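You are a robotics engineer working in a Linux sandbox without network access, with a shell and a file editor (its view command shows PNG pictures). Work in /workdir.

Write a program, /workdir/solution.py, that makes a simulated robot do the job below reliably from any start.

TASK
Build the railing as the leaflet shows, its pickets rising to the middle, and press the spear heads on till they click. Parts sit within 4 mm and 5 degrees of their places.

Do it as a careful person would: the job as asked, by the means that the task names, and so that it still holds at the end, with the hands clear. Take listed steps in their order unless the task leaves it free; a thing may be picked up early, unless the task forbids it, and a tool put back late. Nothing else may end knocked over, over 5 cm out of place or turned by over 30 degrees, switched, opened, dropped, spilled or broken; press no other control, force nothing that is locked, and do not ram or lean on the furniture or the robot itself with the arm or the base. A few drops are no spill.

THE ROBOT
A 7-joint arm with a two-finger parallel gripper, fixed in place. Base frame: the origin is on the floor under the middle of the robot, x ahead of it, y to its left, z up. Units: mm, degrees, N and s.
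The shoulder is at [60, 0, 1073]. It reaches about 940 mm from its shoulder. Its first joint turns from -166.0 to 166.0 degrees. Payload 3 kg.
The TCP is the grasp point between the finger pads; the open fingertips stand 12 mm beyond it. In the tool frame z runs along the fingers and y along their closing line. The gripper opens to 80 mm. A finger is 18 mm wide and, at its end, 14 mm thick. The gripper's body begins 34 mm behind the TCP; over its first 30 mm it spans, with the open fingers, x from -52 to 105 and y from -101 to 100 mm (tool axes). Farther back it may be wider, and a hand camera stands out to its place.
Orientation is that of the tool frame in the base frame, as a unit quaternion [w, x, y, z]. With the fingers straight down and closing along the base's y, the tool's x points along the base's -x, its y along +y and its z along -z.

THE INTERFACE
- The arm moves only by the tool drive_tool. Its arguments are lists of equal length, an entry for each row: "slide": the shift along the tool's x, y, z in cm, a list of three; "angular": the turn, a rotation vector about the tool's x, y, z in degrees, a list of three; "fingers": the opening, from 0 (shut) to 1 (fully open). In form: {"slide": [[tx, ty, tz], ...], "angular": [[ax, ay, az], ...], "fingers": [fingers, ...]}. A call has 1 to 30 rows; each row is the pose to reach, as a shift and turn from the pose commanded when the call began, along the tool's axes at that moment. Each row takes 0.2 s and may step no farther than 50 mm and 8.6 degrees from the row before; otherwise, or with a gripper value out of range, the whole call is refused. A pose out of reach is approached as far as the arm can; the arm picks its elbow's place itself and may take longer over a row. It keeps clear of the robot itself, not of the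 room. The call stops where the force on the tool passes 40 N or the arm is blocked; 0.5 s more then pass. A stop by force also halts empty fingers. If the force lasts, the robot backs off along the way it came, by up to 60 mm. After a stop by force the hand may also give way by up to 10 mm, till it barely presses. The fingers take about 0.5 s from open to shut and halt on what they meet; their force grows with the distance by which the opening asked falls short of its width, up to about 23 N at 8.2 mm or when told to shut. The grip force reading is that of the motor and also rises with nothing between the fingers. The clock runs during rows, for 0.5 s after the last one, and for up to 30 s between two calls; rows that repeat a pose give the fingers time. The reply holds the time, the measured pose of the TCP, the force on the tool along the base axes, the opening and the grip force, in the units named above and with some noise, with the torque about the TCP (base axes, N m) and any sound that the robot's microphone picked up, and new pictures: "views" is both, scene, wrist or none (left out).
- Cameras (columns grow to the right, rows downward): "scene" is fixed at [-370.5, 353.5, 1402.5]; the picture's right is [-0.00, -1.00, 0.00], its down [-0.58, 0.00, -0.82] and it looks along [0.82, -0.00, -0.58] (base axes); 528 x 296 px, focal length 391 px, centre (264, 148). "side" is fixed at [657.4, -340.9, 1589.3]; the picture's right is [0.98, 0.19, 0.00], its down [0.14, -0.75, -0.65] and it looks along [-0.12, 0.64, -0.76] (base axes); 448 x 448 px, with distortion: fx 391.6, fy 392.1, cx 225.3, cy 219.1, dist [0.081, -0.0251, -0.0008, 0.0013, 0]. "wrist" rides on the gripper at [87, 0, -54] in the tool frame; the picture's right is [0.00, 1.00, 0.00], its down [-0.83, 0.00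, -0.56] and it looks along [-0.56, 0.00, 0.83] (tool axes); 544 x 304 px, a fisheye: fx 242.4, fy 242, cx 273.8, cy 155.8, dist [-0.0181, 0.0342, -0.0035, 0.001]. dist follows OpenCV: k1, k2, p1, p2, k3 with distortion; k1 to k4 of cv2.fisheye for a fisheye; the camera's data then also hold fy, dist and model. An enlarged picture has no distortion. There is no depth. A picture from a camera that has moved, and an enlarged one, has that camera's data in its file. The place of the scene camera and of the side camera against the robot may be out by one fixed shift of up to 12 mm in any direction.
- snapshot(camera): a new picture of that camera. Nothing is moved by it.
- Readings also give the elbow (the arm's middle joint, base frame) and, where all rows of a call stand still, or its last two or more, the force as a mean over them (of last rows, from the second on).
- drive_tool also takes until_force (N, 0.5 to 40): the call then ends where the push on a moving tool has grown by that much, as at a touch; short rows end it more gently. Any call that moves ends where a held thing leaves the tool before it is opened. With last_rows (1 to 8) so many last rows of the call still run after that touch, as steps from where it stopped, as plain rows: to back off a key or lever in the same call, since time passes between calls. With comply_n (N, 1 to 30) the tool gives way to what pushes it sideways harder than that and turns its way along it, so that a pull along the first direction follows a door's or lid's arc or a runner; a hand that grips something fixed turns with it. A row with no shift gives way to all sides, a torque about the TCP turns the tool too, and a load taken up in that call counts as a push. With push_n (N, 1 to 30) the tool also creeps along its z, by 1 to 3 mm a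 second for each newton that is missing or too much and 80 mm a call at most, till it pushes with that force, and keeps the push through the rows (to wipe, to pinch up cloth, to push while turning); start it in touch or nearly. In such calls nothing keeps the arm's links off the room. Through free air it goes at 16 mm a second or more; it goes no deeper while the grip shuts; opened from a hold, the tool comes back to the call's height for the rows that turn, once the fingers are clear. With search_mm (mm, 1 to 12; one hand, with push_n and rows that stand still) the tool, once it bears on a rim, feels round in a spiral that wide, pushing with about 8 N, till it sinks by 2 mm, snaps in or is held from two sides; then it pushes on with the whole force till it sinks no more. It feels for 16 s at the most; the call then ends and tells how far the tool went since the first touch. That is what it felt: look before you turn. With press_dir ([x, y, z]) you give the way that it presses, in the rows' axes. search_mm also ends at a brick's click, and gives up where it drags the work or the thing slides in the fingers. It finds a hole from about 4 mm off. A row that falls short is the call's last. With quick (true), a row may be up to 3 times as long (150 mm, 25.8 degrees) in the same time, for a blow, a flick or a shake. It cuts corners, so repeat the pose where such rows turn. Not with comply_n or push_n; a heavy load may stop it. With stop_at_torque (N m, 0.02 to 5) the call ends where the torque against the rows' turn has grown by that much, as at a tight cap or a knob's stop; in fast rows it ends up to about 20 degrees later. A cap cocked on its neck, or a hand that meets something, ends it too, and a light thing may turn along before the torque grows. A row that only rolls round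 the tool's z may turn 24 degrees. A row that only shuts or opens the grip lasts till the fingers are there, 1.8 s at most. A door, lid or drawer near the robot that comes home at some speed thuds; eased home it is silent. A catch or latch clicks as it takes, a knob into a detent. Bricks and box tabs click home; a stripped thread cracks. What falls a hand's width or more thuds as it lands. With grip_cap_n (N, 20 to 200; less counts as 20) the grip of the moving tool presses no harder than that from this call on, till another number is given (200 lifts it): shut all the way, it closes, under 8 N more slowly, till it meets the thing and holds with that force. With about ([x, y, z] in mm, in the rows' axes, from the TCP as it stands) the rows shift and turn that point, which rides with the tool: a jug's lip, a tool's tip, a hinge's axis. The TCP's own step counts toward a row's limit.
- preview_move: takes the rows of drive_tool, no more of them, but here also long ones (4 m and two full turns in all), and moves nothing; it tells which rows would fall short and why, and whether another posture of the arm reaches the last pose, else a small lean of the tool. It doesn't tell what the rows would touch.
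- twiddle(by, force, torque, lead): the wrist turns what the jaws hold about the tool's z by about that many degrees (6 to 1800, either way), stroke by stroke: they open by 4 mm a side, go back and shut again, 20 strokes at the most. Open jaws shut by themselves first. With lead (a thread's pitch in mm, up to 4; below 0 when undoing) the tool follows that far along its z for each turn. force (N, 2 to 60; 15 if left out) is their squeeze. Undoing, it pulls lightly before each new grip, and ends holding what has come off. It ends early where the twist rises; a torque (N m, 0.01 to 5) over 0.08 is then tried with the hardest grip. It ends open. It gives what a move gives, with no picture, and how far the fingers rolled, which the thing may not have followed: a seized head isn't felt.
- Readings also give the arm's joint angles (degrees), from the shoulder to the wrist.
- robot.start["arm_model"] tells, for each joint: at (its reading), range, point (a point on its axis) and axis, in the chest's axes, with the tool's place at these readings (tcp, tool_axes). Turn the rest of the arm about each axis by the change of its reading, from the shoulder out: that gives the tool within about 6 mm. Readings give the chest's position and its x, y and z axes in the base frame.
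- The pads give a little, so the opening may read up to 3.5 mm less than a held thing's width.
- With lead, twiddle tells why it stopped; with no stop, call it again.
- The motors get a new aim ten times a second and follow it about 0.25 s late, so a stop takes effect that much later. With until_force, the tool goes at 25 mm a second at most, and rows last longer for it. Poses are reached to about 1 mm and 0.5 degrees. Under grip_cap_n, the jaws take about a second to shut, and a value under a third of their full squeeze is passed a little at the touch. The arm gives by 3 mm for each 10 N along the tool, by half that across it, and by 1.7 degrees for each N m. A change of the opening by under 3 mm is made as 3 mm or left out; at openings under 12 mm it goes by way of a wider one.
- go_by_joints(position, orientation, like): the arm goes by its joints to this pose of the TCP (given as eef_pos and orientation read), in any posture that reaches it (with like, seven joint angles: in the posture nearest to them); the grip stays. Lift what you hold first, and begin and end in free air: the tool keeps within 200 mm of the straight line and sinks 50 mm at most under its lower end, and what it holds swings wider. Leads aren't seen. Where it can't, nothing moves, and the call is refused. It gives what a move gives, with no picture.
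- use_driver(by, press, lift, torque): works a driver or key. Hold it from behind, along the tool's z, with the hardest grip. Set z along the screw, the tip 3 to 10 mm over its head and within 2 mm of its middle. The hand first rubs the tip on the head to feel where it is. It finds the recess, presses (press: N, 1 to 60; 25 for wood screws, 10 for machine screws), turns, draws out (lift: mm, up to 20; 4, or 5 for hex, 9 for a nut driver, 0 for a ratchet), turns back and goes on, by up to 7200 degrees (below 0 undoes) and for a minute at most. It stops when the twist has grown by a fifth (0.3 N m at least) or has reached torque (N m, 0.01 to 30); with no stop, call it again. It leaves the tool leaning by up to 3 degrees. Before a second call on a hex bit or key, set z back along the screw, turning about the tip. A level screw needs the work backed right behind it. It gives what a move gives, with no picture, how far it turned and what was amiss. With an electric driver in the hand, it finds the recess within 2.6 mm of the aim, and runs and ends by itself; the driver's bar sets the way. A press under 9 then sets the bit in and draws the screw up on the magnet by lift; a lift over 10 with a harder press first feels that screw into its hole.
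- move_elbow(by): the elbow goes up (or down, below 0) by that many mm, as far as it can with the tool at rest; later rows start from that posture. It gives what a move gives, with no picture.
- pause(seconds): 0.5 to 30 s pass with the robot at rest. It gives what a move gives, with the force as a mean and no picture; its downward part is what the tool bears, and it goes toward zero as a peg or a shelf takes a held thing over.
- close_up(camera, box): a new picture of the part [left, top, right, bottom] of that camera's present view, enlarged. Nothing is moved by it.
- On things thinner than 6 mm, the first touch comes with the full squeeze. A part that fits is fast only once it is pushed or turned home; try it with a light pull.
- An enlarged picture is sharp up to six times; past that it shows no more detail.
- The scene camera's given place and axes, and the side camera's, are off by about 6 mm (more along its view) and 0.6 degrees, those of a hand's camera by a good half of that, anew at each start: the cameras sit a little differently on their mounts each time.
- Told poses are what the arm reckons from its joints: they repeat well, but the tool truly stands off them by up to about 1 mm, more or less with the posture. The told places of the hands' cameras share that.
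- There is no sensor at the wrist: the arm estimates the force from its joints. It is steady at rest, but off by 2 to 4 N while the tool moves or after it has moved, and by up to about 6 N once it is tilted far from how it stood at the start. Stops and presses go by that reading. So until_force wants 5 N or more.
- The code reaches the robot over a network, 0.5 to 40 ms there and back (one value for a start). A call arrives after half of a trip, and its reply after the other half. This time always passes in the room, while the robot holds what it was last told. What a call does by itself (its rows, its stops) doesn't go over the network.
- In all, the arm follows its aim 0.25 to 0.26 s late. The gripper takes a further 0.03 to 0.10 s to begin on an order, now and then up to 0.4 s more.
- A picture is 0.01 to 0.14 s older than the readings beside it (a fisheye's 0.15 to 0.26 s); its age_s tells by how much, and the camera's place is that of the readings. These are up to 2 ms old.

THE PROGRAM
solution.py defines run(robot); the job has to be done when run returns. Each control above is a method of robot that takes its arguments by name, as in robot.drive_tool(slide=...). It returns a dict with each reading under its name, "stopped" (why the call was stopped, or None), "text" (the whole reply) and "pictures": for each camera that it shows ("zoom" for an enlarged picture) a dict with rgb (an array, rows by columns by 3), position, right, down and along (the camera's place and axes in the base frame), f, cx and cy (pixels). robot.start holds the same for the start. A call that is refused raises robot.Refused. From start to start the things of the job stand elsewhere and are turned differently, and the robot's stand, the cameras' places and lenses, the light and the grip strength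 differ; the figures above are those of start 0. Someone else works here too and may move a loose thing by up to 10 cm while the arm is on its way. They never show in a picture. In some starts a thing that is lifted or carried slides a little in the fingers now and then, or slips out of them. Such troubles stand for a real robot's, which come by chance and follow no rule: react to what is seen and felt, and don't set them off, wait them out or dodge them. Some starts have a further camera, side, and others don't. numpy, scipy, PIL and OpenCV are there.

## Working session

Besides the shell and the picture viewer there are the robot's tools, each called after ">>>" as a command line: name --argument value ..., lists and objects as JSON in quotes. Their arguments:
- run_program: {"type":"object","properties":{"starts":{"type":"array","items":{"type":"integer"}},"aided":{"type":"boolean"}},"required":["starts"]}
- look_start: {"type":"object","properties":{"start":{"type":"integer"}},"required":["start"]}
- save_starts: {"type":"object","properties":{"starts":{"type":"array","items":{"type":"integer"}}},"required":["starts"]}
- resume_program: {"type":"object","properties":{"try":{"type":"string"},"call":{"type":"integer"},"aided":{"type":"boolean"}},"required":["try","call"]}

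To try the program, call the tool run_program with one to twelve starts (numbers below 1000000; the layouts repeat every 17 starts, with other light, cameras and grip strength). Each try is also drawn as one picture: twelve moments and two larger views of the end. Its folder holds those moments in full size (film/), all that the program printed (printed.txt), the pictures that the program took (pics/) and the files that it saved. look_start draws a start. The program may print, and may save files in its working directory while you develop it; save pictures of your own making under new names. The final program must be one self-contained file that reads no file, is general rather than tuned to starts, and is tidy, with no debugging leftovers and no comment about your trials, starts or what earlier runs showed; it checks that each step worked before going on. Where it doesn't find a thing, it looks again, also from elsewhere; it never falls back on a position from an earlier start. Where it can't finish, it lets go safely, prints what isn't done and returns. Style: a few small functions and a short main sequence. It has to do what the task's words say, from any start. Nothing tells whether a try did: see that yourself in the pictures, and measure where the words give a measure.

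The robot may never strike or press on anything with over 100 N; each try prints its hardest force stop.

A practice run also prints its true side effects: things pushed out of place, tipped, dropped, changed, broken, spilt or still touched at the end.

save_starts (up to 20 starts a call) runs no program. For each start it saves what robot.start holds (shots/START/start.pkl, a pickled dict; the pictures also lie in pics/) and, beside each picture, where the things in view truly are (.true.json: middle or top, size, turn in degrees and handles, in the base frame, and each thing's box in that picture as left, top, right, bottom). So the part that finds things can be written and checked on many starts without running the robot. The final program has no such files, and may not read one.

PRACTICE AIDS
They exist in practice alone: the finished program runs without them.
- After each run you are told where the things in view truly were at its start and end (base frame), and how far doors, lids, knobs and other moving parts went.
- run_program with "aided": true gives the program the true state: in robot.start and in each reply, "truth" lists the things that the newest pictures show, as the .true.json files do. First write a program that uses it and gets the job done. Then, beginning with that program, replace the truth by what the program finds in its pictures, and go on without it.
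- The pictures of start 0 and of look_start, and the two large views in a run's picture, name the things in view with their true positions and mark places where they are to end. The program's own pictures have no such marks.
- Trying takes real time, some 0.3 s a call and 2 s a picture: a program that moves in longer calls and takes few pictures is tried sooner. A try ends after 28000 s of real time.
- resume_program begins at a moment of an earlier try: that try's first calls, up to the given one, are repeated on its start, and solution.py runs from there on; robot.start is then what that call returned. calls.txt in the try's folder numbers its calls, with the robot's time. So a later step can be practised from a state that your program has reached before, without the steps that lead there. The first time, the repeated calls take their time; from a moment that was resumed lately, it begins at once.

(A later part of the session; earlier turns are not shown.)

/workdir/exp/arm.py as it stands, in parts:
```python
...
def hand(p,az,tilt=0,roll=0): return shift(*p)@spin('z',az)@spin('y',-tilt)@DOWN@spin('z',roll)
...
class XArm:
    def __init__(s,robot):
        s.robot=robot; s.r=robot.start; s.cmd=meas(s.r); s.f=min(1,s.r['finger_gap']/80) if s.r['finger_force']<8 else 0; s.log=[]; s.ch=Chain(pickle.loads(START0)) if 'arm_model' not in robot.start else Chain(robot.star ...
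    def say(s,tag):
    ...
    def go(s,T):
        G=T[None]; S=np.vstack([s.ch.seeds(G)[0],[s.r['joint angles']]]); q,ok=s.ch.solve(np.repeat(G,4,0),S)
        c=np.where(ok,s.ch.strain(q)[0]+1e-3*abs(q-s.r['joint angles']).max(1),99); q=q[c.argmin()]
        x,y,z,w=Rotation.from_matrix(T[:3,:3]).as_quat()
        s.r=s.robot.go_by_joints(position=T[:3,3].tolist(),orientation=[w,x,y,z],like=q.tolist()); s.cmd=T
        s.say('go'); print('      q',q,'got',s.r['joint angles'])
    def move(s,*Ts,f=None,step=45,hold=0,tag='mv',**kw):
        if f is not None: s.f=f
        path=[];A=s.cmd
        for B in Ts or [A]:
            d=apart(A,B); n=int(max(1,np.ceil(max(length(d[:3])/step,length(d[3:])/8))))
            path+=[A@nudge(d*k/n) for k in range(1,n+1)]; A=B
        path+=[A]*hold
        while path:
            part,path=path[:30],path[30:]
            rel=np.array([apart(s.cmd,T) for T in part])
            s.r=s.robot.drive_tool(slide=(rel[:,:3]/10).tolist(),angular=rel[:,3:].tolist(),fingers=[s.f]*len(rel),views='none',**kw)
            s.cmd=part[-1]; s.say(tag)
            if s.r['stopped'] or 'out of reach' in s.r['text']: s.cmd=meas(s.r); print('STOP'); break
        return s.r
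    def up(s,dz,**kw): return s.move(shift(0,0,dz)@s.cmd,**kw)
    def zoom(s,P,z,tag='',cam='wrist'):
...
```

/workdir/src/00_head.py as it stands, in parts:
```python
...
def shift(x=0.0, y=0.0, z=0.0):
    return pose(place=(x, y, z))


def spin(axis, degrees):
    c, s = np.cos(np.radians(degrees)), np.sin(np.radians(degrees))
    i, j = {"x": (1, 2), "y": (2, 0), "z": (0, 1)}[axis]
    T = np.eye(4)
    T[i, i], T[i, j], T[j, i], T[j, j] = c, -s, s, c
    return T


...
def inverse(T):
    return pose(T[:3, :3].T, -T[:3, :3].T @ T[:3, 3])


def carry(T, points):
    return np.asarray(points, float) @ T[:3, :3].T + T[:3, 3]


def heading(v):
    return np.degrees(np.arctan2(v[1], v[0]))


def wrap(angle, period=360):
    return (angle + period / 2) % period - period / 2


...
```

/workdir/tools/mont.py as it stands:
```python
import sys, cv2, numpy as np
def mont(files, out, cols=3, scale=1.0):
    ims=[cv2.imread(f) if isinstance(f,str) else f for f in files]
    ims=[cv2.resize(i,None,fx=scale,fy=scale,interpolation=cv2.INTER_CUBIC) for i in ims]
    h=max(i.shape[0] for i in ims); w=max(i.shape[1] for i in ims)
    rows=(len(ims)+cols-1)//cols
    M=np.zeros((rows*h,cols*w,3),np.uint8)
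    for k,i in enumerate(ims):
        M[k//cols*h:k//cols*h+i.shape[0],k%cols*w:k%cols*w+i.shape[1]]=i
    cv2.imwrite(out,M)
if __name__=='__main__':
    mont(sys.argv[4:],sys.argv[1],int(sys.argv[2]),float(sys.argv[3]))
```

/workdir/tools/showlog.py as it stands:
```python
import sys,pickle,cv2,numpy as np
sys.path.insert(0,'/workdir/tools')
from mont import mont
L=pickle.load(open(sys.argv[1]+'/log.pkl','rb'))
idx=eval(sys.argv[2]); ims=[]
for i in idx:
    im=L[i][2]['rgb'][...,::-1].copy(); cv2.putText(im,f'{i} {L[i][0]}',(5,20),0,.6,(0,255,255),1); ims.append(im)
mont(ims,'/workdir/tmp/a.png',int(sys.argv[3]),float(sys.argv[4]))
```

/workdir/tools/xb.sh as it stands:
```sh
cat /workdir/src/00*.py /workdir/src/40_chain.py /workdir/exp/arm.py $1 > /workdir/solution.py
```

```bash
cd /workdir; R=$(ls -d runs/* | tail -1); echo $R; cut -c1-260 $R/printed.txt | sed 's/  */ /g' | head -75; rm tmp/a.png; python3 tools/showlog.py $R "range(len(L))" 5 0.72
```

```text
runs/006_start0
go t 2.3 p [631. 194.3 905.9] err [ 0.04 -0.05 0.2 -0.13 0.22 -0.18] F [0.6, 0.0, 3.1] Tq [-0.07, 0.13, 0.08] gap 80.1 0.0 
 q [ 18.84 21.49 -0.03 115.35 0.02 43.15 9.79] got [18.0, 21.6, 0.8, 115.3, -0.3, 43.3, 9.8]
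mv t 3.2 p [631. 194.2 905.8] err [ 0.06 -0.15 0.3 -0.12 0.11 -0.18] F [0.6, -0.1, 3.1] Tq [-0.07, 0.13, 0.08] gap 80.1 0.1 mean force: [0.63, -0.11, 3.14]
go t 5.4 p [651.6 163.7 905.9] err [ 0.51 -0.12 0.2 -0.16 0.04 -0.1 ] F [0.2, 2.6, 1.9] Tq [-0.32, 0.22, 0.09] gap 80.1 0.1 
 q [ 14.23 23.08 1.35 112.81 -0.76 44.11 -43.99] got [13.5, 23.1, 2.1, 112.8, -1.1, 44.1, -43.9]
mv t 6.3 p [651.6 163.9 905.9] err [ 0.34 -0.02 0.2 0. 0. 0.1 ] F [0.3, 2.7, 1.8] Tq [-0.33, 0.23, 0.09] gap 80.1 0.1 mean force: [0.28, 2.57, 1.85]
go t 8.3 p [ 480.1 300.1 1129.6] err [-0.03 0.02 0.42 0.1 0.09 -0.13] F [0.3, -0.1, 0.6] Tq [-0.13, 0.13, 0.17] gap 80.1 0.2 
 q [ 33.15 -15.35 2.29 131.06 0.65 49.27 0.06] got [33.3, -15.3, 2.1, 131.0, 0.5, 49.3, 0.0]
mv t 9.2 p [ 480.2 300.1 1129.6] err [-0.11 -0.03 0.44 0.14 -0.02 -0.13] F [0.3, -0.7, 0.5] Tq [-0.06, 0.13, 0.2] gap 80.1 0.1 mean force: [0.3, -0.55, 0.53]
go t 10.4 p [ 539.4 129.6 1130.1] err [ 0.65 -0.17 -0.28 -0.35 -0.11 0.19] F [-0.9, -0.7, 1.2] Tq [-0.01, 0.14, 0.02] gap 80.1 0.1 
 q [ 24.17 -18.89 -8.7 134.24 -2.18 49.48 -3.25] got [23.0, -19.0, -7.7, 134.4, -1.3, 49.4, -3.8]
mv t 11.3 p [ 539.4 129.7 1130.2] err [ 0.59 -0.08 -0.37 -0.04 0.06 0.04] F [-0.3, -0.5, 2.0] Tq [-0.06, 0.21, 0.04] gap 80.1 0.0 mean force: [-0.49, -0.39, 1.92]
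go t 15.2 p [441.3 180. 957.8] err [ 0.35 -0.05 0.2 0.22 0.21 -0.11] F [-0.1, -3.8, 3.5] Tq [0.33, -0.04, 0.03] gap 80.1 0.0 
 q [ 18.02 -7.1 1.24 144.17 23.01 53.66 -129.56] got [21.4, -7.2, -2.1, 144.4, 22.5, 53.2, -129.3]
mv t 16.7 p [441.2 180. 807.9] err [ 0.25 0.03 0.12 -0.16 -0.13 0. ] F [1.2, -1.0, 3.9] Tq [-0.03, 0.02, 0.29] gap 80.1 0.1 
mv t 18.0 p [440.5 180. 958.1] err [-0.27 0.54 0.1 -0.07 0.08 -0.02] F [0.6, -1.0, 1.7] Tq [-0.03, 0.08, 0.09] gap 80.1 0.1 
go t 21.5 p [456.9 191.6 953.9] err [ 0.08 0.29 0.28 0.21 0.08 -0.24] F [1.3, -0.7, 2.2] Tq [0.03, 0.25, 0.06] gap 80.1 0.1 
 q [ 25.73 -7.75 0.02 146.81 0. 40.93 -17.57] got [20.8, -7.8, 5.1, 146.9, 0.7, 40.9, -18.2]
mv t 23.0 p [457.3 191.7 804.2] err [-0.28 0.09 -0.02 0.21 0.08 -0.28] F [-0.3, -0.7, 1.8] Tq [0.0, -0.06, 0.0] gap 80.1 0.1 
mv t 24.6 p [ 457.2 191.5 1004.2] err [-0.07 0.01 -0.02 0.26 -0.02 -0.28] F [-0.8, 1.2, 3.8] Tq [-0.24, 0.05, 0.02] gap 80.1 0.0 
go t 27.2 p [ 218.8 665.3 1059.8] err [-0.06 0.36 0.2 0.11 0.04 -0.07] F [-1.5, 0.2, 1.5] Tq [0.02, -0.11, 0.08] gap 80.1 0.0 
 q [76.29 24.81 0.33 85.83 -0.14 69.35 33.63] got [75.0, 24.9, 2.0, 85.8, -1.0, 69.4, 34.1]
mv t 28.5 p [ 219.1 665.2 1059.7] err [-0.21 0.08 0.3 0.11 0.04 -0.07] F [-1.3, 0.0, 1.7] Tq [0.05, -0.08, 0.08] gap 31.7 0.1 mean force: [-1.37, 0.06, 1.68]
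mv t 29.6 p [219. 665.1 979.8] err [-0.07 0.07 0.2 0.11 0.04 -0.07] F [0.2, 0.4, 1.2] Tq [-0.09, 0.13, 0.19] gap 31.7 0.1 
mv t 30.5 p [219.3 665.3 936.5] err [-0.42 0.01 -0.5 0.11 0.04 -0.07] F [0.3, 0.9, 2.4] Tq [-0.14, 0.01, 0.05] gap 31.7 0.0 
mv t 32.0 p [219.1 665. 935.8] err [-0.07 -0.07 0.2 0.11 0.04 -0.07] F [0.4, 0.6, 2.8] Tq [-0.06, 0.04, 0.05] gap 9.9 22.9 mean force: [0.4, 0.64, 2.85]
mv t 34.4 p [218.7 664.7 996.4] err [ 0.42 -0.01 -0.4 0.11 0.04 -0.07] F [0.9, 0.8, 0.5] Tq [-0.07, 0.11, -0.12] gap 9.9 22.7 mean force: [0.44, 0.56, 0.9]
mv t 35.3 p [ 218.6 665.1 1026.5] err [ 0.22 0.35 -0.5 0.11 0.04 -0.07] F [-0.6, -0.3, 1.6] Tq [0.01, 0.01, 0.07] gap 9.9 22.9 
go t 37.9 p [ 451.6 371. 1029.5] err [-0.24 0.77 0.5 0.09 -0.21 -0.04] F [0.1, 1.9, 2.7] Tq [-0.14, 0.07, 0.08] gap 9.9 23.0 
 q [ 43.33 1.1 0.04 123.53 0. 55.36 -3.88] got [49.1, 1.1, -5.7, 123.7, 0.1, 55.0, -3.9]
mv t 39.8 p [ 451.8 370. 1030.2] err [ 0.36 -0.06 -0.2 0.09 -0.21 -0.04] F [1.0, 0.9, 1.0] Tq [0.01, 0.18, 0.03] gap 9.9 22.8 mean force: [0.18, 1.88, 2.61]
mv t 40.9 p [452. 370.3 985.1] err [ 0. 0. -0.1 0.09 -0.21 0.07] F [1.3, 0.8, 2.3] Tq [-0.05, 0.24, 0.1] gap 9.9 23.0 mean force: [1.19, 0.97, 1.27]
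mv t 43.7 p [452.7 370.9 943. ] err [ -0.92 -0.11 -18. -0.01 -0.26 0.07] F [0.1, 0.8, 3.8] Tq [0.07, 0.02, 0.09] gap 9.9 23.0 stopped in row 2: the force on the tool changed by as much as was asked; the commanded pose now lies on the row's line, as far 
STOP
mv t 44.8 p [451.8 370.1 942.9] err [ 1.2 0.12 0.09 -0.01 -0.26 0. ] F [1.9, 1.0, 2.2] Tq [0.22, 0.14, 0.12] gap 9.9 23.1 mean force: [1.59, 1.02, 2.49]
mv t 46.2 p [452. 370.3 942.6] err [ 0.92 0.11 0.4 -0.03 0.36 0. ] F [0.0, 0.4, 1.7] Tq [0.07, 0.08, 0.12] gap 31.9 0.1 mean force: [0.58, 0.49, 1.68]
mv t 47.3 p [ 452.2 370.4 1002.7] err [ 0.71 0.03 0.3 -0.03 0.36 -0.1 ] F [0.1, 1.1, 2.2] Tq [-0.22, 0.14, 0.07] gap 31.9 0.1 
go t 49.8 p [223.2 428.8 949.8] err [-0.18 -0.21 0.2 -0. 0.11 0.17] F [0.4, 0.4, 0.8] Tq [0.1, 0.28, -0.05] gap 31.9 0.0 
 q [ 68.46 -4.37 0.74 143.67 0.09 40.69 64.82] got [58.7, -4.4, 10.6, 143.7, 1.3, 40.6, 64.1]
mv t 50.7 p [223.3 428.8 949.7] err [-0.28 -0.22 0.3 -0. 0.11 0.17] F [0.4, 0.4, 0.8] Tq [0.1, 0.27, -0.05] gap 55.9 0.0 mean force: [0.41, 0.38, 0.83]
mv t 52.0 p [222.9 429.2 786.1] err [ 0.08 0.21 -0.1 -0. 0.11 0.17] F [-1.1, -0.2, 0.3] Tq [-0.04, -0.13, 0.27] gap 55.9 0.1 
mv t 53.9 p [222.8 429.1 787.1] err [ 0.19 0.11 -1.1 0. 0. 0.29] F [-0.2, -0.1, 5.0] Tq [-0.2, 0.03, 0.15] gap 22.7 23.0 mean force: [-0.53, -0.17, 3.5]
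mv t 55.9 p [222.9 428.9 985.7] err [ 0.11 -0.09 0.3 -0.12 0.11 0.17] F [-0.5, 0.9, 0.2] Tq [-0.19, -0.06, 0.08] gap 22.7 22.8 mean force: [-0.47, 0.57, 0.83]
go t 58.3 p [ 452.2 369.9 1019.9] err [ 0.16 -0.42 0.1 0.16 0.2 0.33] F [0.5, 0.2, 0.3] Tq [-0.33, 0.21, 0.09] gap 22.7 22.7 
 q [ 43.33 1.8 0.04 124.24 -0. 53.95 -3.88] got [43.5, 1.9, -0.1, 124.2, -0.2, 54.1, -3.4]
mv t 59.4 p [ 452. 370. 1020.6] err [ 0.22 -0.2 -0.6 0.06 0.15 -0.14] F [0.3, 0.4, -1.0] Tq [-0.32, 0.2, 0.08] gap 22.7 22.9 mean force: [0.4, 0.21, -0.43]
mv t 63.4 p [452.1 370.1 934.6] err [ 0.08 -0.21 0.4 0.06 0.15 -0.14] F [-1.8, -2.2, 2.2] Tq [0.26, 0.01, 0.19] gap 22.7 23.3 
mv t 64.9 p [452. 370.1 935.1] err [ 0.15 -0.14 -0.1 0.06 0.15 -0.14] F [-1.7, -2.6, 3.6] Tq [0.3, 0.03, 0.13] gap 47.7 0.1 mean force: [-1.76, -2.55, 3.44] heard: thud
mv t 66.3 p [ 451.6 369.8 1035.1] err [ 0.64 -0.05 -0.1 0.06 0.15 -0.14] F [0.6, 2.2, 1.8] Tq [-0.44, 0.28, 0.02] gap 47.7 0.1 
go t 69.2 p [346.7 279.8 950.1] err [ 0.06 -0.36 -0.1 -0.11 0.05 0.22] F [-1.8, 2.7, 2.6] Tq [-0.35, 0.04, 0.19] gap 47.7 0.1 
 q [ 16.93 -15.63 28.62 153.93 11.48 40.43 82.56] got [18.1, -15.6, 27.4, 154.1, 11.1, 40.3, 83.0]
mv t 69.9 p [346.6 280. 950. ] err [ 0.27 -0.29 0. -0.11 0.05 0.07] F [-1.4, 2.1, 3.1] Tq [-0.31, 0.05, 0.18] gap 43.8 0.0 mean force: [-1.42, 2.14, 3.09]
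mv t 71.8 p [346.9 279.9 761.8] err [-0. -0.14 0.2 -0.11 0.05 0.07] F [0.9, 1.7, 0.6] Tq [-0.23, 0.11, -0.08] gap 43.8 0.1 mean force: [1.37, 0.58, 0.92]
mv t 73.3 p [346.9 279.8 761.9] err [-0.08 -0.21 0.1 -0.11 0.05 -0.03] F [0.9, 0.9, 0.3] Tq [-0.21, 0.11, -0.11] gap 24.0 23.0 mean force: [1.04, 1.33, 0.45]
mv t 74.6 p [346.7 279.5 792. ] err [-0.16 -0.56 0. -0.11 0.05 -0.03] F [1.7, 0.9, -1.4] Tq [-0.14, 0.3, -0.04] gap 24.0 23.0 mean force: [1.2, 0.48, -1.2]
mv t 76.4 p [346.6 280.2 762.2] err [ 0.42 -0.15 -0.2 -0.11 0.05 -0.03] F [0.8, -0.9, -1.1] Tq [-0.01, 0.1, 0.18] gap 24.0 22.9 
mv t 77.7 p [346.9 279.7 762. ] err [-0.15 -0.28 0. -0.11 0.05 -0.03] F [0.1, -0.9, 2.5] Tq [-0.03, 0.03, 0.1] gap 44.0 0.1 mean force: [0.42, -1.04, 1.85]
mv t 78.9 p [346.5 280.2 861.9] err [ 0.49 -0.23 0.1 -0.11 0.05 -0.03] F [-1.5, 1.7, 0.8] Tq [-0.1, -0.16, 0.09] gap 44.0 0.1 
go t 80.0 p [305.8 241.7 860.5] err [-0.08 -0.35 -0.5 -0.21 0.09 -0.03] F [2.7, 1.5, 2.8] Tq [-0.19, 0.19, 0.17] gap 44.0 0.0 
 q [ 26.78 -7.28 19.56 166.05 6.82 20.94 86.52] got [27.5, -7.5, 18.8, 166.3, 7.1, 20.7, 86.3]
mv t 81.5 p [306.2 242. 760.6] err [-0.14 0.15 -0.6 -0.11 0.05 -0.03] F [0.1, -0.3, 1.8] Tq [-0.04, 0.0, 0.0] gap 44.0 0.1 mean force: [0.38, -0.02, 1.42]
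mv t 83.0 p [306.2 241.7 759.6] err [-0.36 -0.06 0.4 -0.11 0.05 -0.03] F [0.0, -0.7, 2.4] Tq [-0.01, 0.04, 0.03] gap 24.0 22.9 mean force: [0.17, -0.58, 2.42]
mv t 84.3 p [305.9 242. 790.4] err [ 0.07 -0.07 -0.4 -0.11 0.05 -0.03] F [-0.5, 0.0, -0.3] Tq [0.05, 0.14, -0.06] gap 24.0 22.8 mean force: [-0.87, -0.16, 0.06]
mv t 86.1 p [306.1 241.7 759.8] err [-0.29 -0.13 0.2 -0.11 0.05 -0.03] F [0.1, 0.3, -0.8] Tq [-0.08, 0.12, 0.18] gap 24.0 23.0 
mv t 87.4 p [306. 241.7 759.8] err [-0.22 -0.21 0.2 -0.11 0.05 -0.03] F [1.7, -1.1, 2.1] Tq [0.03, 0.26, 0.09] gap 44.0 0.1 mean force: [1.26, -0.65, 1.42]
mv t 88.5 p [305.4 241.9 860.2] err [ 0.34 -0.51 -0.2 -0.21 0.09 0.07] F [-0.2, 0.0, 0.5] Tq [0.03, 0.0, -0.02] gap 44.0 0.1 
```

View /workdir/tmp/a.png

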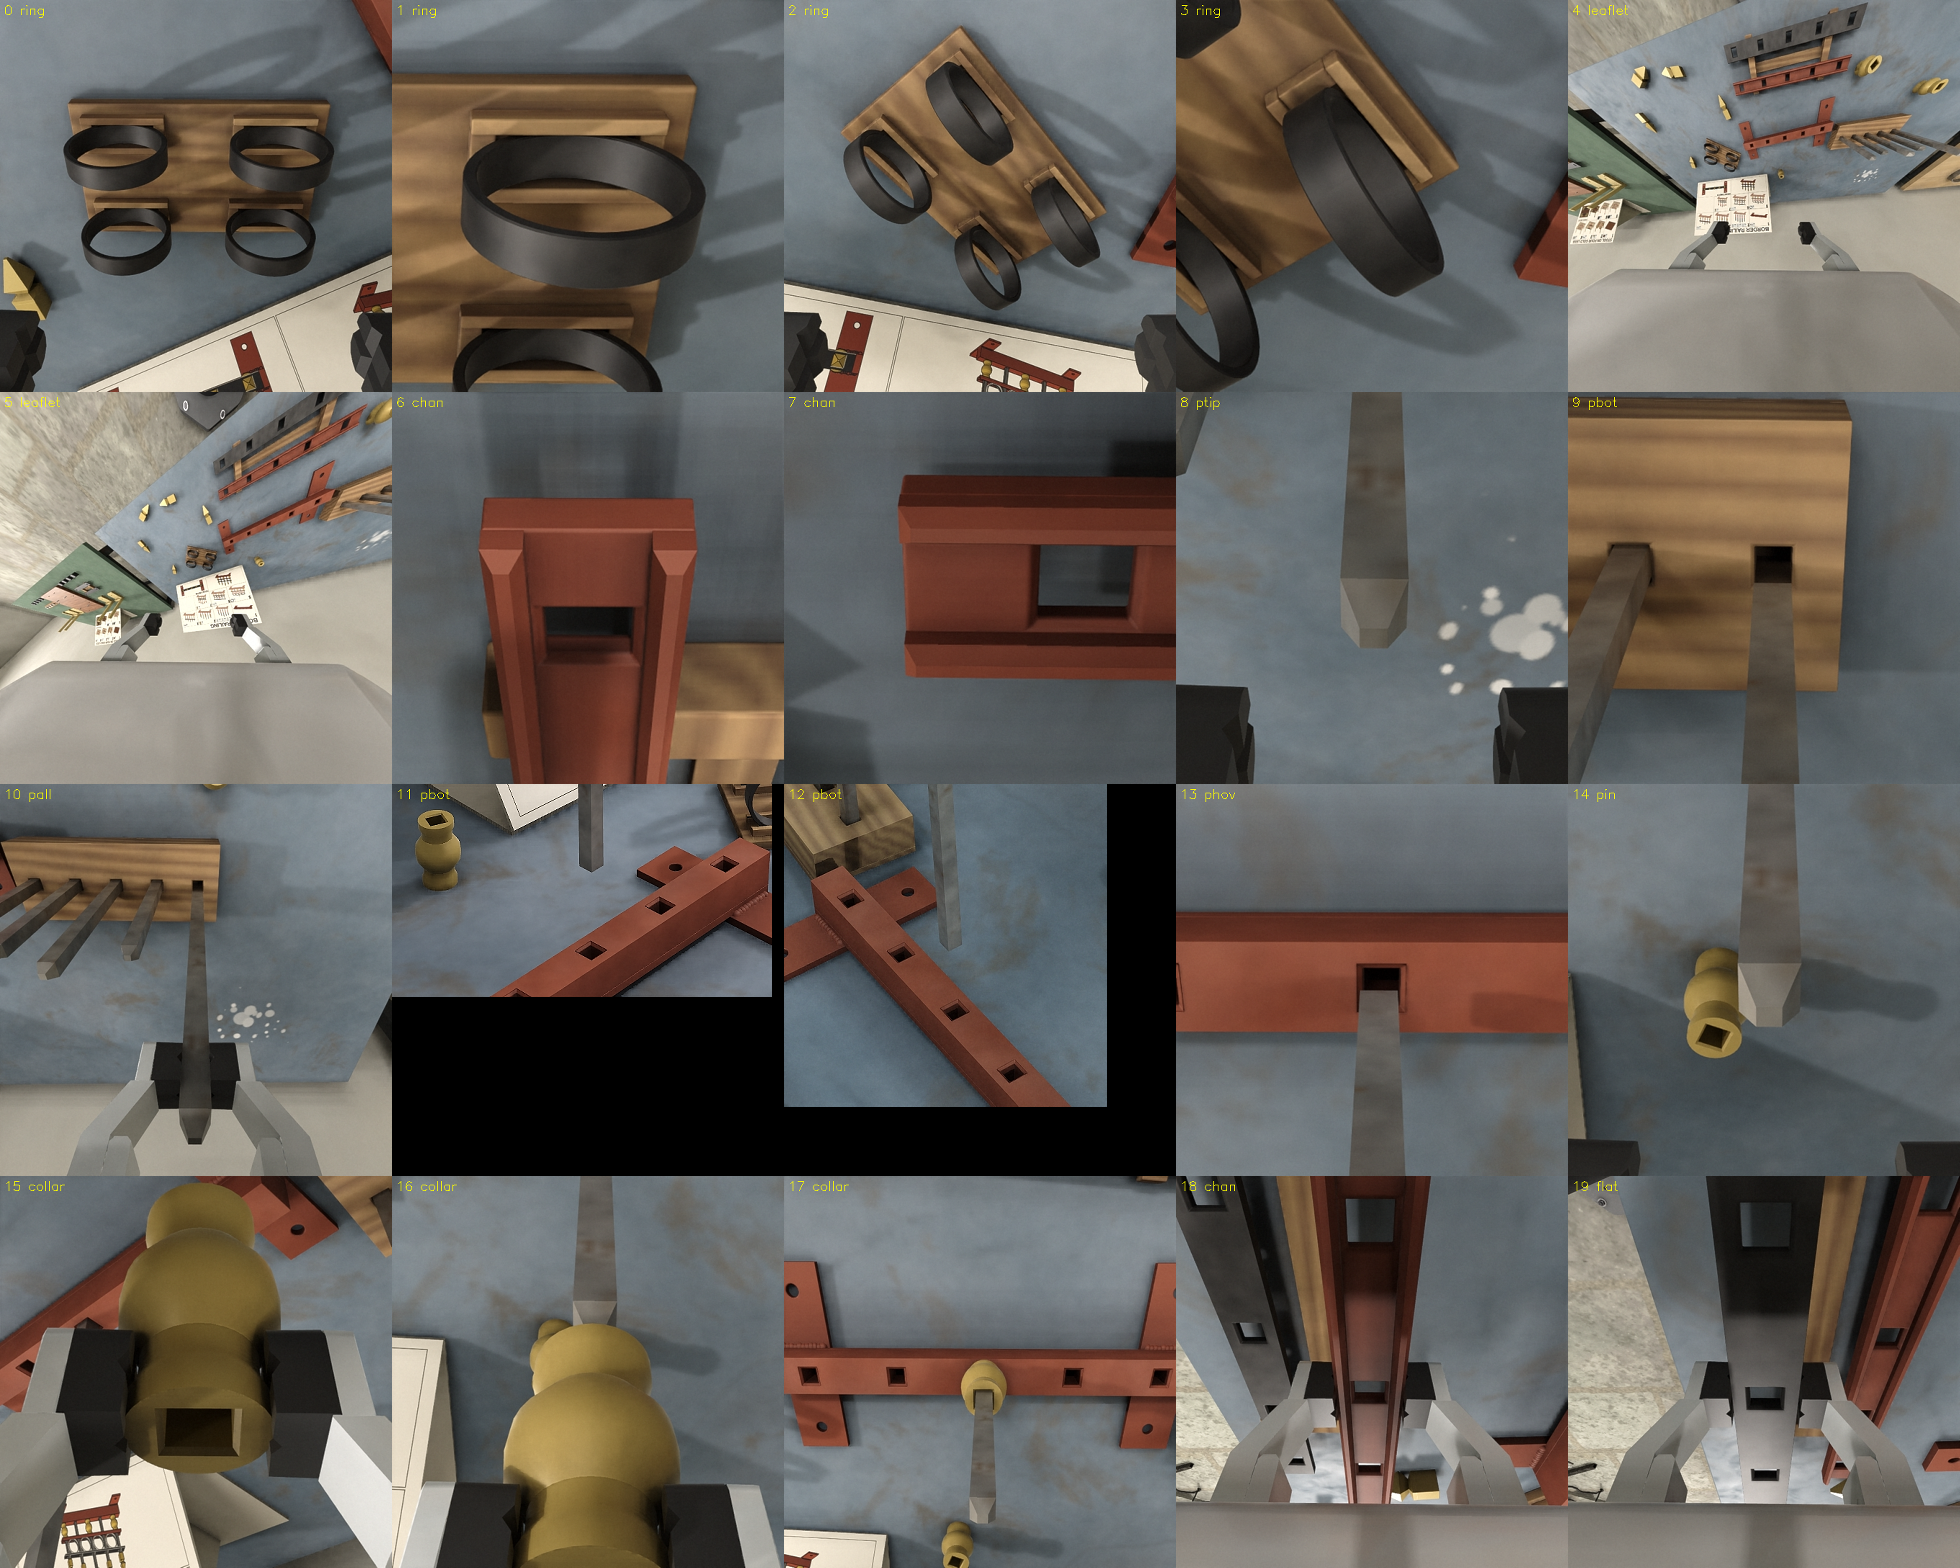

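```bash
cd /workdir; sed -i "s/s.say('go'); print('      q',q,'got',s.r\['joint angles'\])/s.say('go') if s.loud else 0/; s/s.cmd=part\[-1\]; s.say(tag)/s.cmd=part[-1]; s.say(tag) if s.loud or tag!='mv' or s.r['stopped'] or 'heard' in s.r or 'out of reach' in s.r['text'] else 0/; s/s.log=\[\];/s.log=[]; s.loud=False;/" exp/arm.py
cat > exp/e3.py <<'E'
def run(robot):
    a=XArm(robot)
    def via(T,z=1090):
        U=a.cmd.copy(); U[2,3]=max(z,U[2,3]); a.move(U); V=T.copy(); V[2,3]=max(z,T[2,3]); a.go(V); a.move(T,hold=1)
    if robot.start['eef_pos'][0]<200:
        a.move(f=.7); via(hand([544,551,768],45),1000); a.move(f=0,hold=3,tag='grip'); a.up(15,hold=4,tag='lift'); a.zoom([544,551,783],1.5,'base'); a.up(60,hold=3,tag='lift')
        a.move(hand([520,530,843],-10),hold=3,tag='turn'); a.zoom([520,530,843],1.5,'base'); a.up(-70); a.up(-10,until_force=10,tag='down'); a.move(f=.7,hold=2); a.up(100); return
    B=shift(452,370.3,740)@spin('z',-42.75); at=lambda k,z: carry(B,[64*k,0,z-740])
    for P,L,k in [((219,665),210,0),((333,541),190,1),((276,603),190,-1),((247.3,634),170,-2),((304.4,572),170,2)]:
        a.move(f=.3); via(hand([*P,745+L-14],43)); a.move(f=0,hold=2)
        via(hand(at(k,783+L-14),47.25)); a.up(-45,until_force=10,tag='picket'); a.move(f=.3,hold=1)
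    for P,az,k,L,az2 in [((223,429),94.3,0,210,47.25),((582,475),24,2,170,47.25),((137,608),135,-2,170,137.25)]:
        a.move(f=.65); via(hand([*P,765],az,45,180),1050); a.move(f=0,hold=2,tag='cgrip')
        via(hand(at(k,752+L+33),az2,45,180),1050); a.zoom(at(k,752+L+15),3,'collar'); a.up(-(33+70),until_force=10,tag='collar'); a.zoom(a.cmd[:3,3]+[0,0,60],2,'side','side'); a.move(f=.65,hold=2,tag='let'); a.move(a.cmd@shift(0,0,-60))
    a.move(f=.5); via(hand([346.7,279.7,764],-46.7)); a.move(f=0,hold=2,tag='cgrip')
    via(hand(at(0,985),-42.75)); a.zoom(at(0,960),1.6,'chan'); a.up(-60,until_force=10,tag='chan'); a.zoom(at(0,900),3,'chan','scene'); a.move(f=.5,hold=3,tag='let'); a.up(60); a.zoom(at(0,850),3,'chan','scene')
    for P,k in [((639,238),-1.5),((694,247),-.5),((652,155),.5),((707,164),1.5)]:
        a.move(f=.35); via(hand([*P,802],-81)); a.move(f=0,hold=2,tag='rgrip')
        via(hand(at(k,1020),-42.75 if k<0 else 137.25)); a.up(-70); a.zoom(at(k,925),2,'ring'); a.up(-66,until_force=8,tag='ring'); a.move(f=.35,hold=3,tag='let'); a.up(60); a.zoom(at(0,880),3,'ring','scene')
    a.move(f=.5); via(hand([306,242,762],-46.7)); a.move(f=0,hold=2,tag='cgrip')
    via(hand(at(0,985),-42.75)); a.up(-60,until_force=10,tag='flat'); a.move(f=.5,hold=3,tag='let'); a.up(60); a.zoom(at(0,880),3,'flat','scene')
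    S=shift(575,-51,749)@spin('z',-25)@spin('y',-89)@shift(0,0,-29)
    g=hand(carry(S,[0,0,12])+[0,0,7.5],-25,45); G=inverse(S)@g
    a.move(f=.45); via(shift(0,0,30)@g); a.up(-30,until_force=8,tag='sdown'); a.move(f=0,hold=2,tag='sgrip'); a.up(50,hold=1); a.zoom(a.cmd[:3,3],3,'spear')
    for yaw in range(0,360,90):
        T=shift(*at(0,967))@spin('z',-42.75+yaw)@G
        if abs(wrap(heading(T[:3,2])-47))<10: break
    via(T); a.zoom(at(0,965),4,'spear')
    for i in range(12): a.up(-2.5,hold=1,tag='press'); 
    a.zoom(at(0,955),4,'spear'); a.move(f=.45,hold=2,tag='let'); a.move(a.cmd@shift(0,0,-40),hold=1); a.zoom(at(0,965),4,'spear'); a.zoom(at(0,900),3,'all','scene')
E
sh tools/xb.sh exp/e3.py
```

```text
(no output)
```

>>> run_program --starts '[2,0]'

```text
start 2: the program ran to its end; ended at 20 s after 14 calls; force stops 0; side effects: none; picture: runs/007_start2/film.png
truly, at the start (base frame, mm): bottom rail middle [544.0, 551.0, 759.0], turned 45.0 degrees; short picket middle [256.0, 716.0, 830.0], turned -53.0 degrees; medium picket middle [332.0, 616.0, 840.0], turned -53.0 degrees; long picket middle [231.0, 750.0, 850.0], turned -53.0 degrees; medium picket middle [281.0, 683.0, 840.0], turned -53.0 degrees; short picket middle [307.0, 649.0, 830.0], turned -53.0 degrees; cast collar middle [384.0, 745.0, 765.0], turned 14.0 degrees; cast collar middle [174.0, 589.0, 765.0], turned -109.0 degrees; cast collar middle [137.0, 852.0, 765.0], turned 158.0 degrees; channel rail middle [401.0, 404.0, 759.0], turned -41.0 degrees; flat rail middle [364.0, 362.0, 756.0], turned -41.0 degrees; iron ring middle [720.0, 289.0, 774.0], turned -48.0 degrees; iron ring middle [761.0, 326.0, 774.0], turned -48.0 degrees; iron ring middle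 [775.0, 226.0, 774.0], turned -48.0 degrees; iron ring middle [817.0, 263.0, 774.0], turned -48.0 degrees; spear head middle [618.0, 168.0, 749.0], turned 136.0 degrees
truly, at the end (base frame, mm): bottom rail middle [524.0, 533.0, 784.0], turned -9.0 degrees; short picket middle [256.0, 716.0, 830.0], turned -53.0 degrees; medium picket middle [332.0, 616.0, 840.0], turned -53.0 degrees; long picket middle [231.0, 750.0, 850.0], turned -53.0 degrees; medium picket middle [282.0, 683.0, 840.0], turned -53.0 degrees; short picket middle [307.0, 650.0, 830.0], turned -53.0 degrees; cast collar middle [384.0, 745.0, 765.0], turned 14.0 degrees; cast collar middle [174.0, 589.0, 765.0], turned -109.0 degrees; cast collar middle [137.0, 852.0, 765.0], turned 158.0 degrees; channel rail middle [401.0, 404.0, 759.0], turned -41.0 degrees; flat rail middle [364.0, 362.0, 756.0], turned -41.0 degrees; iron ring middle [720.0, 289.0, 774.0], turned -48.0 degrees; iron ring middle [761.0, 326.0, 774.0], turned -48.0 degrees; iron ring middle [775.0, 226.0, 774.0], turned -48.0 degrees; iron ring middle [817.0, 263.0, 774.0], turned -48.0 degrees; spear head middle [618.0, 168.0, 749.0], turned 136.0 degrees
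grip t 7.8 p [544.1 551.  768. ] err [-0.07 -0.07  0.    0.    0.    0.08] F [0.6, 1.0, 0.5] Tq [-0.12, -0.13, 0.15] gap 26.0 30.9  mean force: [0.56, 1.16, 0.68]
lift t 9.3 p [543.4 549.9 779.8] err [ 1.2  -0.35  3.2   0.06  0.15  0.08] F [1.2, 1.4, -22.8] Tq [-0.19, -0.01, -0.07] gap 26.0 31.3  mean force: [0.38, 1.51, -24.08]
lift t 11.7 p [544.  551.  843.5] err [ 0.    0.   -0.5   0.06  0.15  0.08] F [1.1, 2.2, -26.9] Tq [0.08, -0.13, -0.14] gap 26.0 30.2  mean force: [-0.27, 1.7, -24.03]
turn t 14.2 p [520.4 530.3 843. ] err [-0.34  0.36  0.    0.36  0.2  -0.36] F [-0.7, 2.2, -26.2] Tq [0.0, -0.29, -0.03] gap 26.0 31.1  mean force: [0.8, 2.73, -24.55]
down t 16.2 p [525.  532.  794.4] err [ -4.58   2.84 -31.4   -0.13  -0.22  -0.48] F [0.9, 1.6, -16.1] Tq [-0.27, -0.23, 0.05] gap 26.0 30.9 stopped in row 1: the force on the tool changed by as much as was asked; the commanded pose now lies on the row's line, as far along as the tool got stopped in row 1: the force on the tool changed by as much as was asked; the commanded pose now lies on the row's line, as far along as the tool got
STOP

start 0: the program ran to its end; ended at 312 s after 200 calls; force stops 0; side effects: none; picture: runs/007_start0/film.png
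truly, at the start (base frame, mm): bottom rail middle [452.0, 371.0, 759.0], turned -43.0 degrees; short picket middle [247.0, 634.0, 830.0], turned -47.0 degrees; medium picket middle [333.0, 541.0, 840.0], turned -47.0 degrees; long picket middle [219.0, 665.0, 850.0], turned -47.0 degrees; medium picket middle [276.0, 603.0, 840.0], turned -47.0 degrees; short picket middle [304.0, 572.0, 830.0], turned -47.0 degrees; cast collar middle [223.0, 429.0, 765.0], turned -176.0 degrees; cast collar middle [582.0, 475.0, 765.0], turned 114.0 degrees; cast collar middle [137.0, 608.0, 765.0], turned -45.0 degrees; channel rail middle [347.0, 280.0, 759.0], turned -47.0 degrees; flat rail middle [306.0, 242.0, 756.0], turned -47.0 degrees; iron ring middle [639.0, 238.0, 774.0], turned -81.0 degrees; iron ring middle [694.0, 247.0, 774.0], turned -81.0 degrees; iron ring middle [652.0, 155.0, 774.0], turned -81.0 degrees; iron ring middle [707.0, 164.0, 774.0], turned -81.0 degrees; spear head middle [575.0, -51.0, 749.0], turned -25.0 degrees
truly, at the end (base frame, mm): bottom rail middle [452.0, 371.0, 759.0], turned -43.0 degrees; short picket middle [361.0, 456.0, 837.0], turned -42.0 degrees; medium picket middle [502.0, 328.0, 847.0], turned -43.0 degrees; long picket middle [455.0, 371.0, 857.0], turned -42.0 degrees; medium picket middle [408.0, 413.0, 847.0], turned -42.0 degrees; short picket middle [547.0, 286.0, 837.0], turned -42.0 degrees; cast collar middle [257.0, 476.0, 755.0], turned 131.0 degrees; cast collar middle [582.0, 475.0, 765.0], turned 114.0 degrees; cast collar middle [359.0, 456.0, 803.0], turned -43.0 degrees; channel rail middle [454.0, 370.0, 811.0], turned -43.0 degrees; flat rail middle [457.0, 372.0, 899.0], turned -42.0 degrees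; iron ring middle [386.0, 434.0, 855.0], turned -43.0 degrees; iron ring middle [432.0, 392.0, 843.0], turned -43.0 degrees; iron ring middle [479.0, 350.0, 831.0], turned 137.0 degrees; iron ring middle [525.0, 306.0, 820.0], turned 138.0 degrees; spear head middle [575.0, -51.0, 749.0], turned -25.0 degrees
 35.9 0.1 stopped in row 1: the force on the tool changed by as much as was asked; the commanded pose now lies on the row's line, as far along as the tool got stops so far: 1 stopped in row 1: the force on the tool changed by as much as was asked; the commanded pose now lies on the row's line, as far along as the tool got
STOP
sgrip t 286.6 p [590.1 -58.1 772.5] err [-0.19  0.05 -0.38 -0.14 -0.23  0.08] F [1.2, 0.9, 0.6] Tq [-0.17, 0.19, -0.13] gap 0.0 18.2  mean force: [1.09, 0.87, 0.88] stops so far: 1
press t 298.6 p [446.7 364.8 976.6] err [-0.12 -0.16 -0.07  0.02 -0.01 -0.06] F [0.7, -1.1, 0.9] Tq [-0.08, 0.21, 0.2] gap 0.0 17.5  stops so far: 1
press t 299.5 p [446.9 364.9 974.3] err [ 0.17 -0.08 -0.07 -0.08  0.02 -0.22] F [1.3, -2.1, 2.3] Tq [-0.13, 0.31, 0.32] gap 0.0 18.1  stops so far: 1
press t 300.5 p [447.  364.6 972.2] err [ 0.34  0.2  -0.47 -0.08  0.02 -0.22] F [1.8, -2.3, 2.1] Tq [-0.03, 0.31, 0.34] gap 0.0 17.8  stops so far: 1
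press t 301.4 p [446.6 364.2 970.2] err [ 0.28  0.18 -1.22  0.02 -0.01 -0.06] F [2.7, -3.8, 3.0] Tq [0.08, 0.38, 0.41] gap 0.0 17.8  stops so far: 1
press t 302.3 p [446.6 364.6 968.7] err [ 1.18 -0.1  -1.73  0.02  0.07 -0.18] F [1.2, -4.2, 6.0] Tq [0.04, 0.27, 0.35] gap 0.0 17.8  stops so far: 1
press t 303.2 p [446.9 364.8 966.8] err [ 1.85 -0.01 -1.92 -0.05  0.3  -0.25] F [1.2, -3.7, 7.9] Tq [-0.05, 0.33, 0.26] gap 0.0 18.3  stops so far: 1
press t 304.2 p [446.9 364.9 965.7] err [ 2.88 -0.08 -2.88  0.02  0.48 -0.28] F [1.3, -3.3, 9.7] Tq [0.01, 0.29, 0.26] gap 0.0 18.3  stops so far: 1
press t 305.1 p [446.9 364.8 965.4] err [ 4.35 -0.01 -4.51 -0.1   0.69 -0.21] F [1.0, -3.5, 13.4] Tq [0.04, 0.25, 0.26] gap 0.0 18.2  stops so far: 1
press t 306.0 p [446.8 364.8 965.2] err [ 5.9  -0.09 -6.21 -0.1   1.1  -0.31] F [0.6, -4.0, 19.0] Tq [0.1, 0.19, 0.27] gap 0.0 18.2  stops so far: 1
press t 306.9 p [446.7 364.8 964.8] err [ 7.31 -0.16 -7.77 -0.07  1.38 -0.35] F [0.4, -4.9, 22.7] Tq [0.13, 0.13, 0.26] gap 0.0 18.2  stops so far: 1
press t 307.8 p [446.7 364.8 964.7] err [ 8.98 -0.16 -9.5  -0.19  1.59 -0.28] F [-0.1, -5.4, 26.6] Tq [0.16, 0.1, 0.26] gap 0.0 17.9  stops so far: 1
press t 308.8 p [446.7 364.7 964.5] err [ 10.52  -0.09 -11.2   -0.16   1.87  -0.32] F [-0.8, -5.7, 30.6] Tq [0.19, 0.05, 0.26] gap 0.0 18.1  stops so far: 1
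let t 311.1 p [446.3 365.  965.3] err [ 11.04  -0.59 -11.81  -0.23   2.1   -0.4 ] F [0.3, -2.8, -0.7] Tq [0.02, 0.18, 0.14] gap 36.1 0.0  mean force: [-0.13, -2.87, -0.32] stops so far: 1
```

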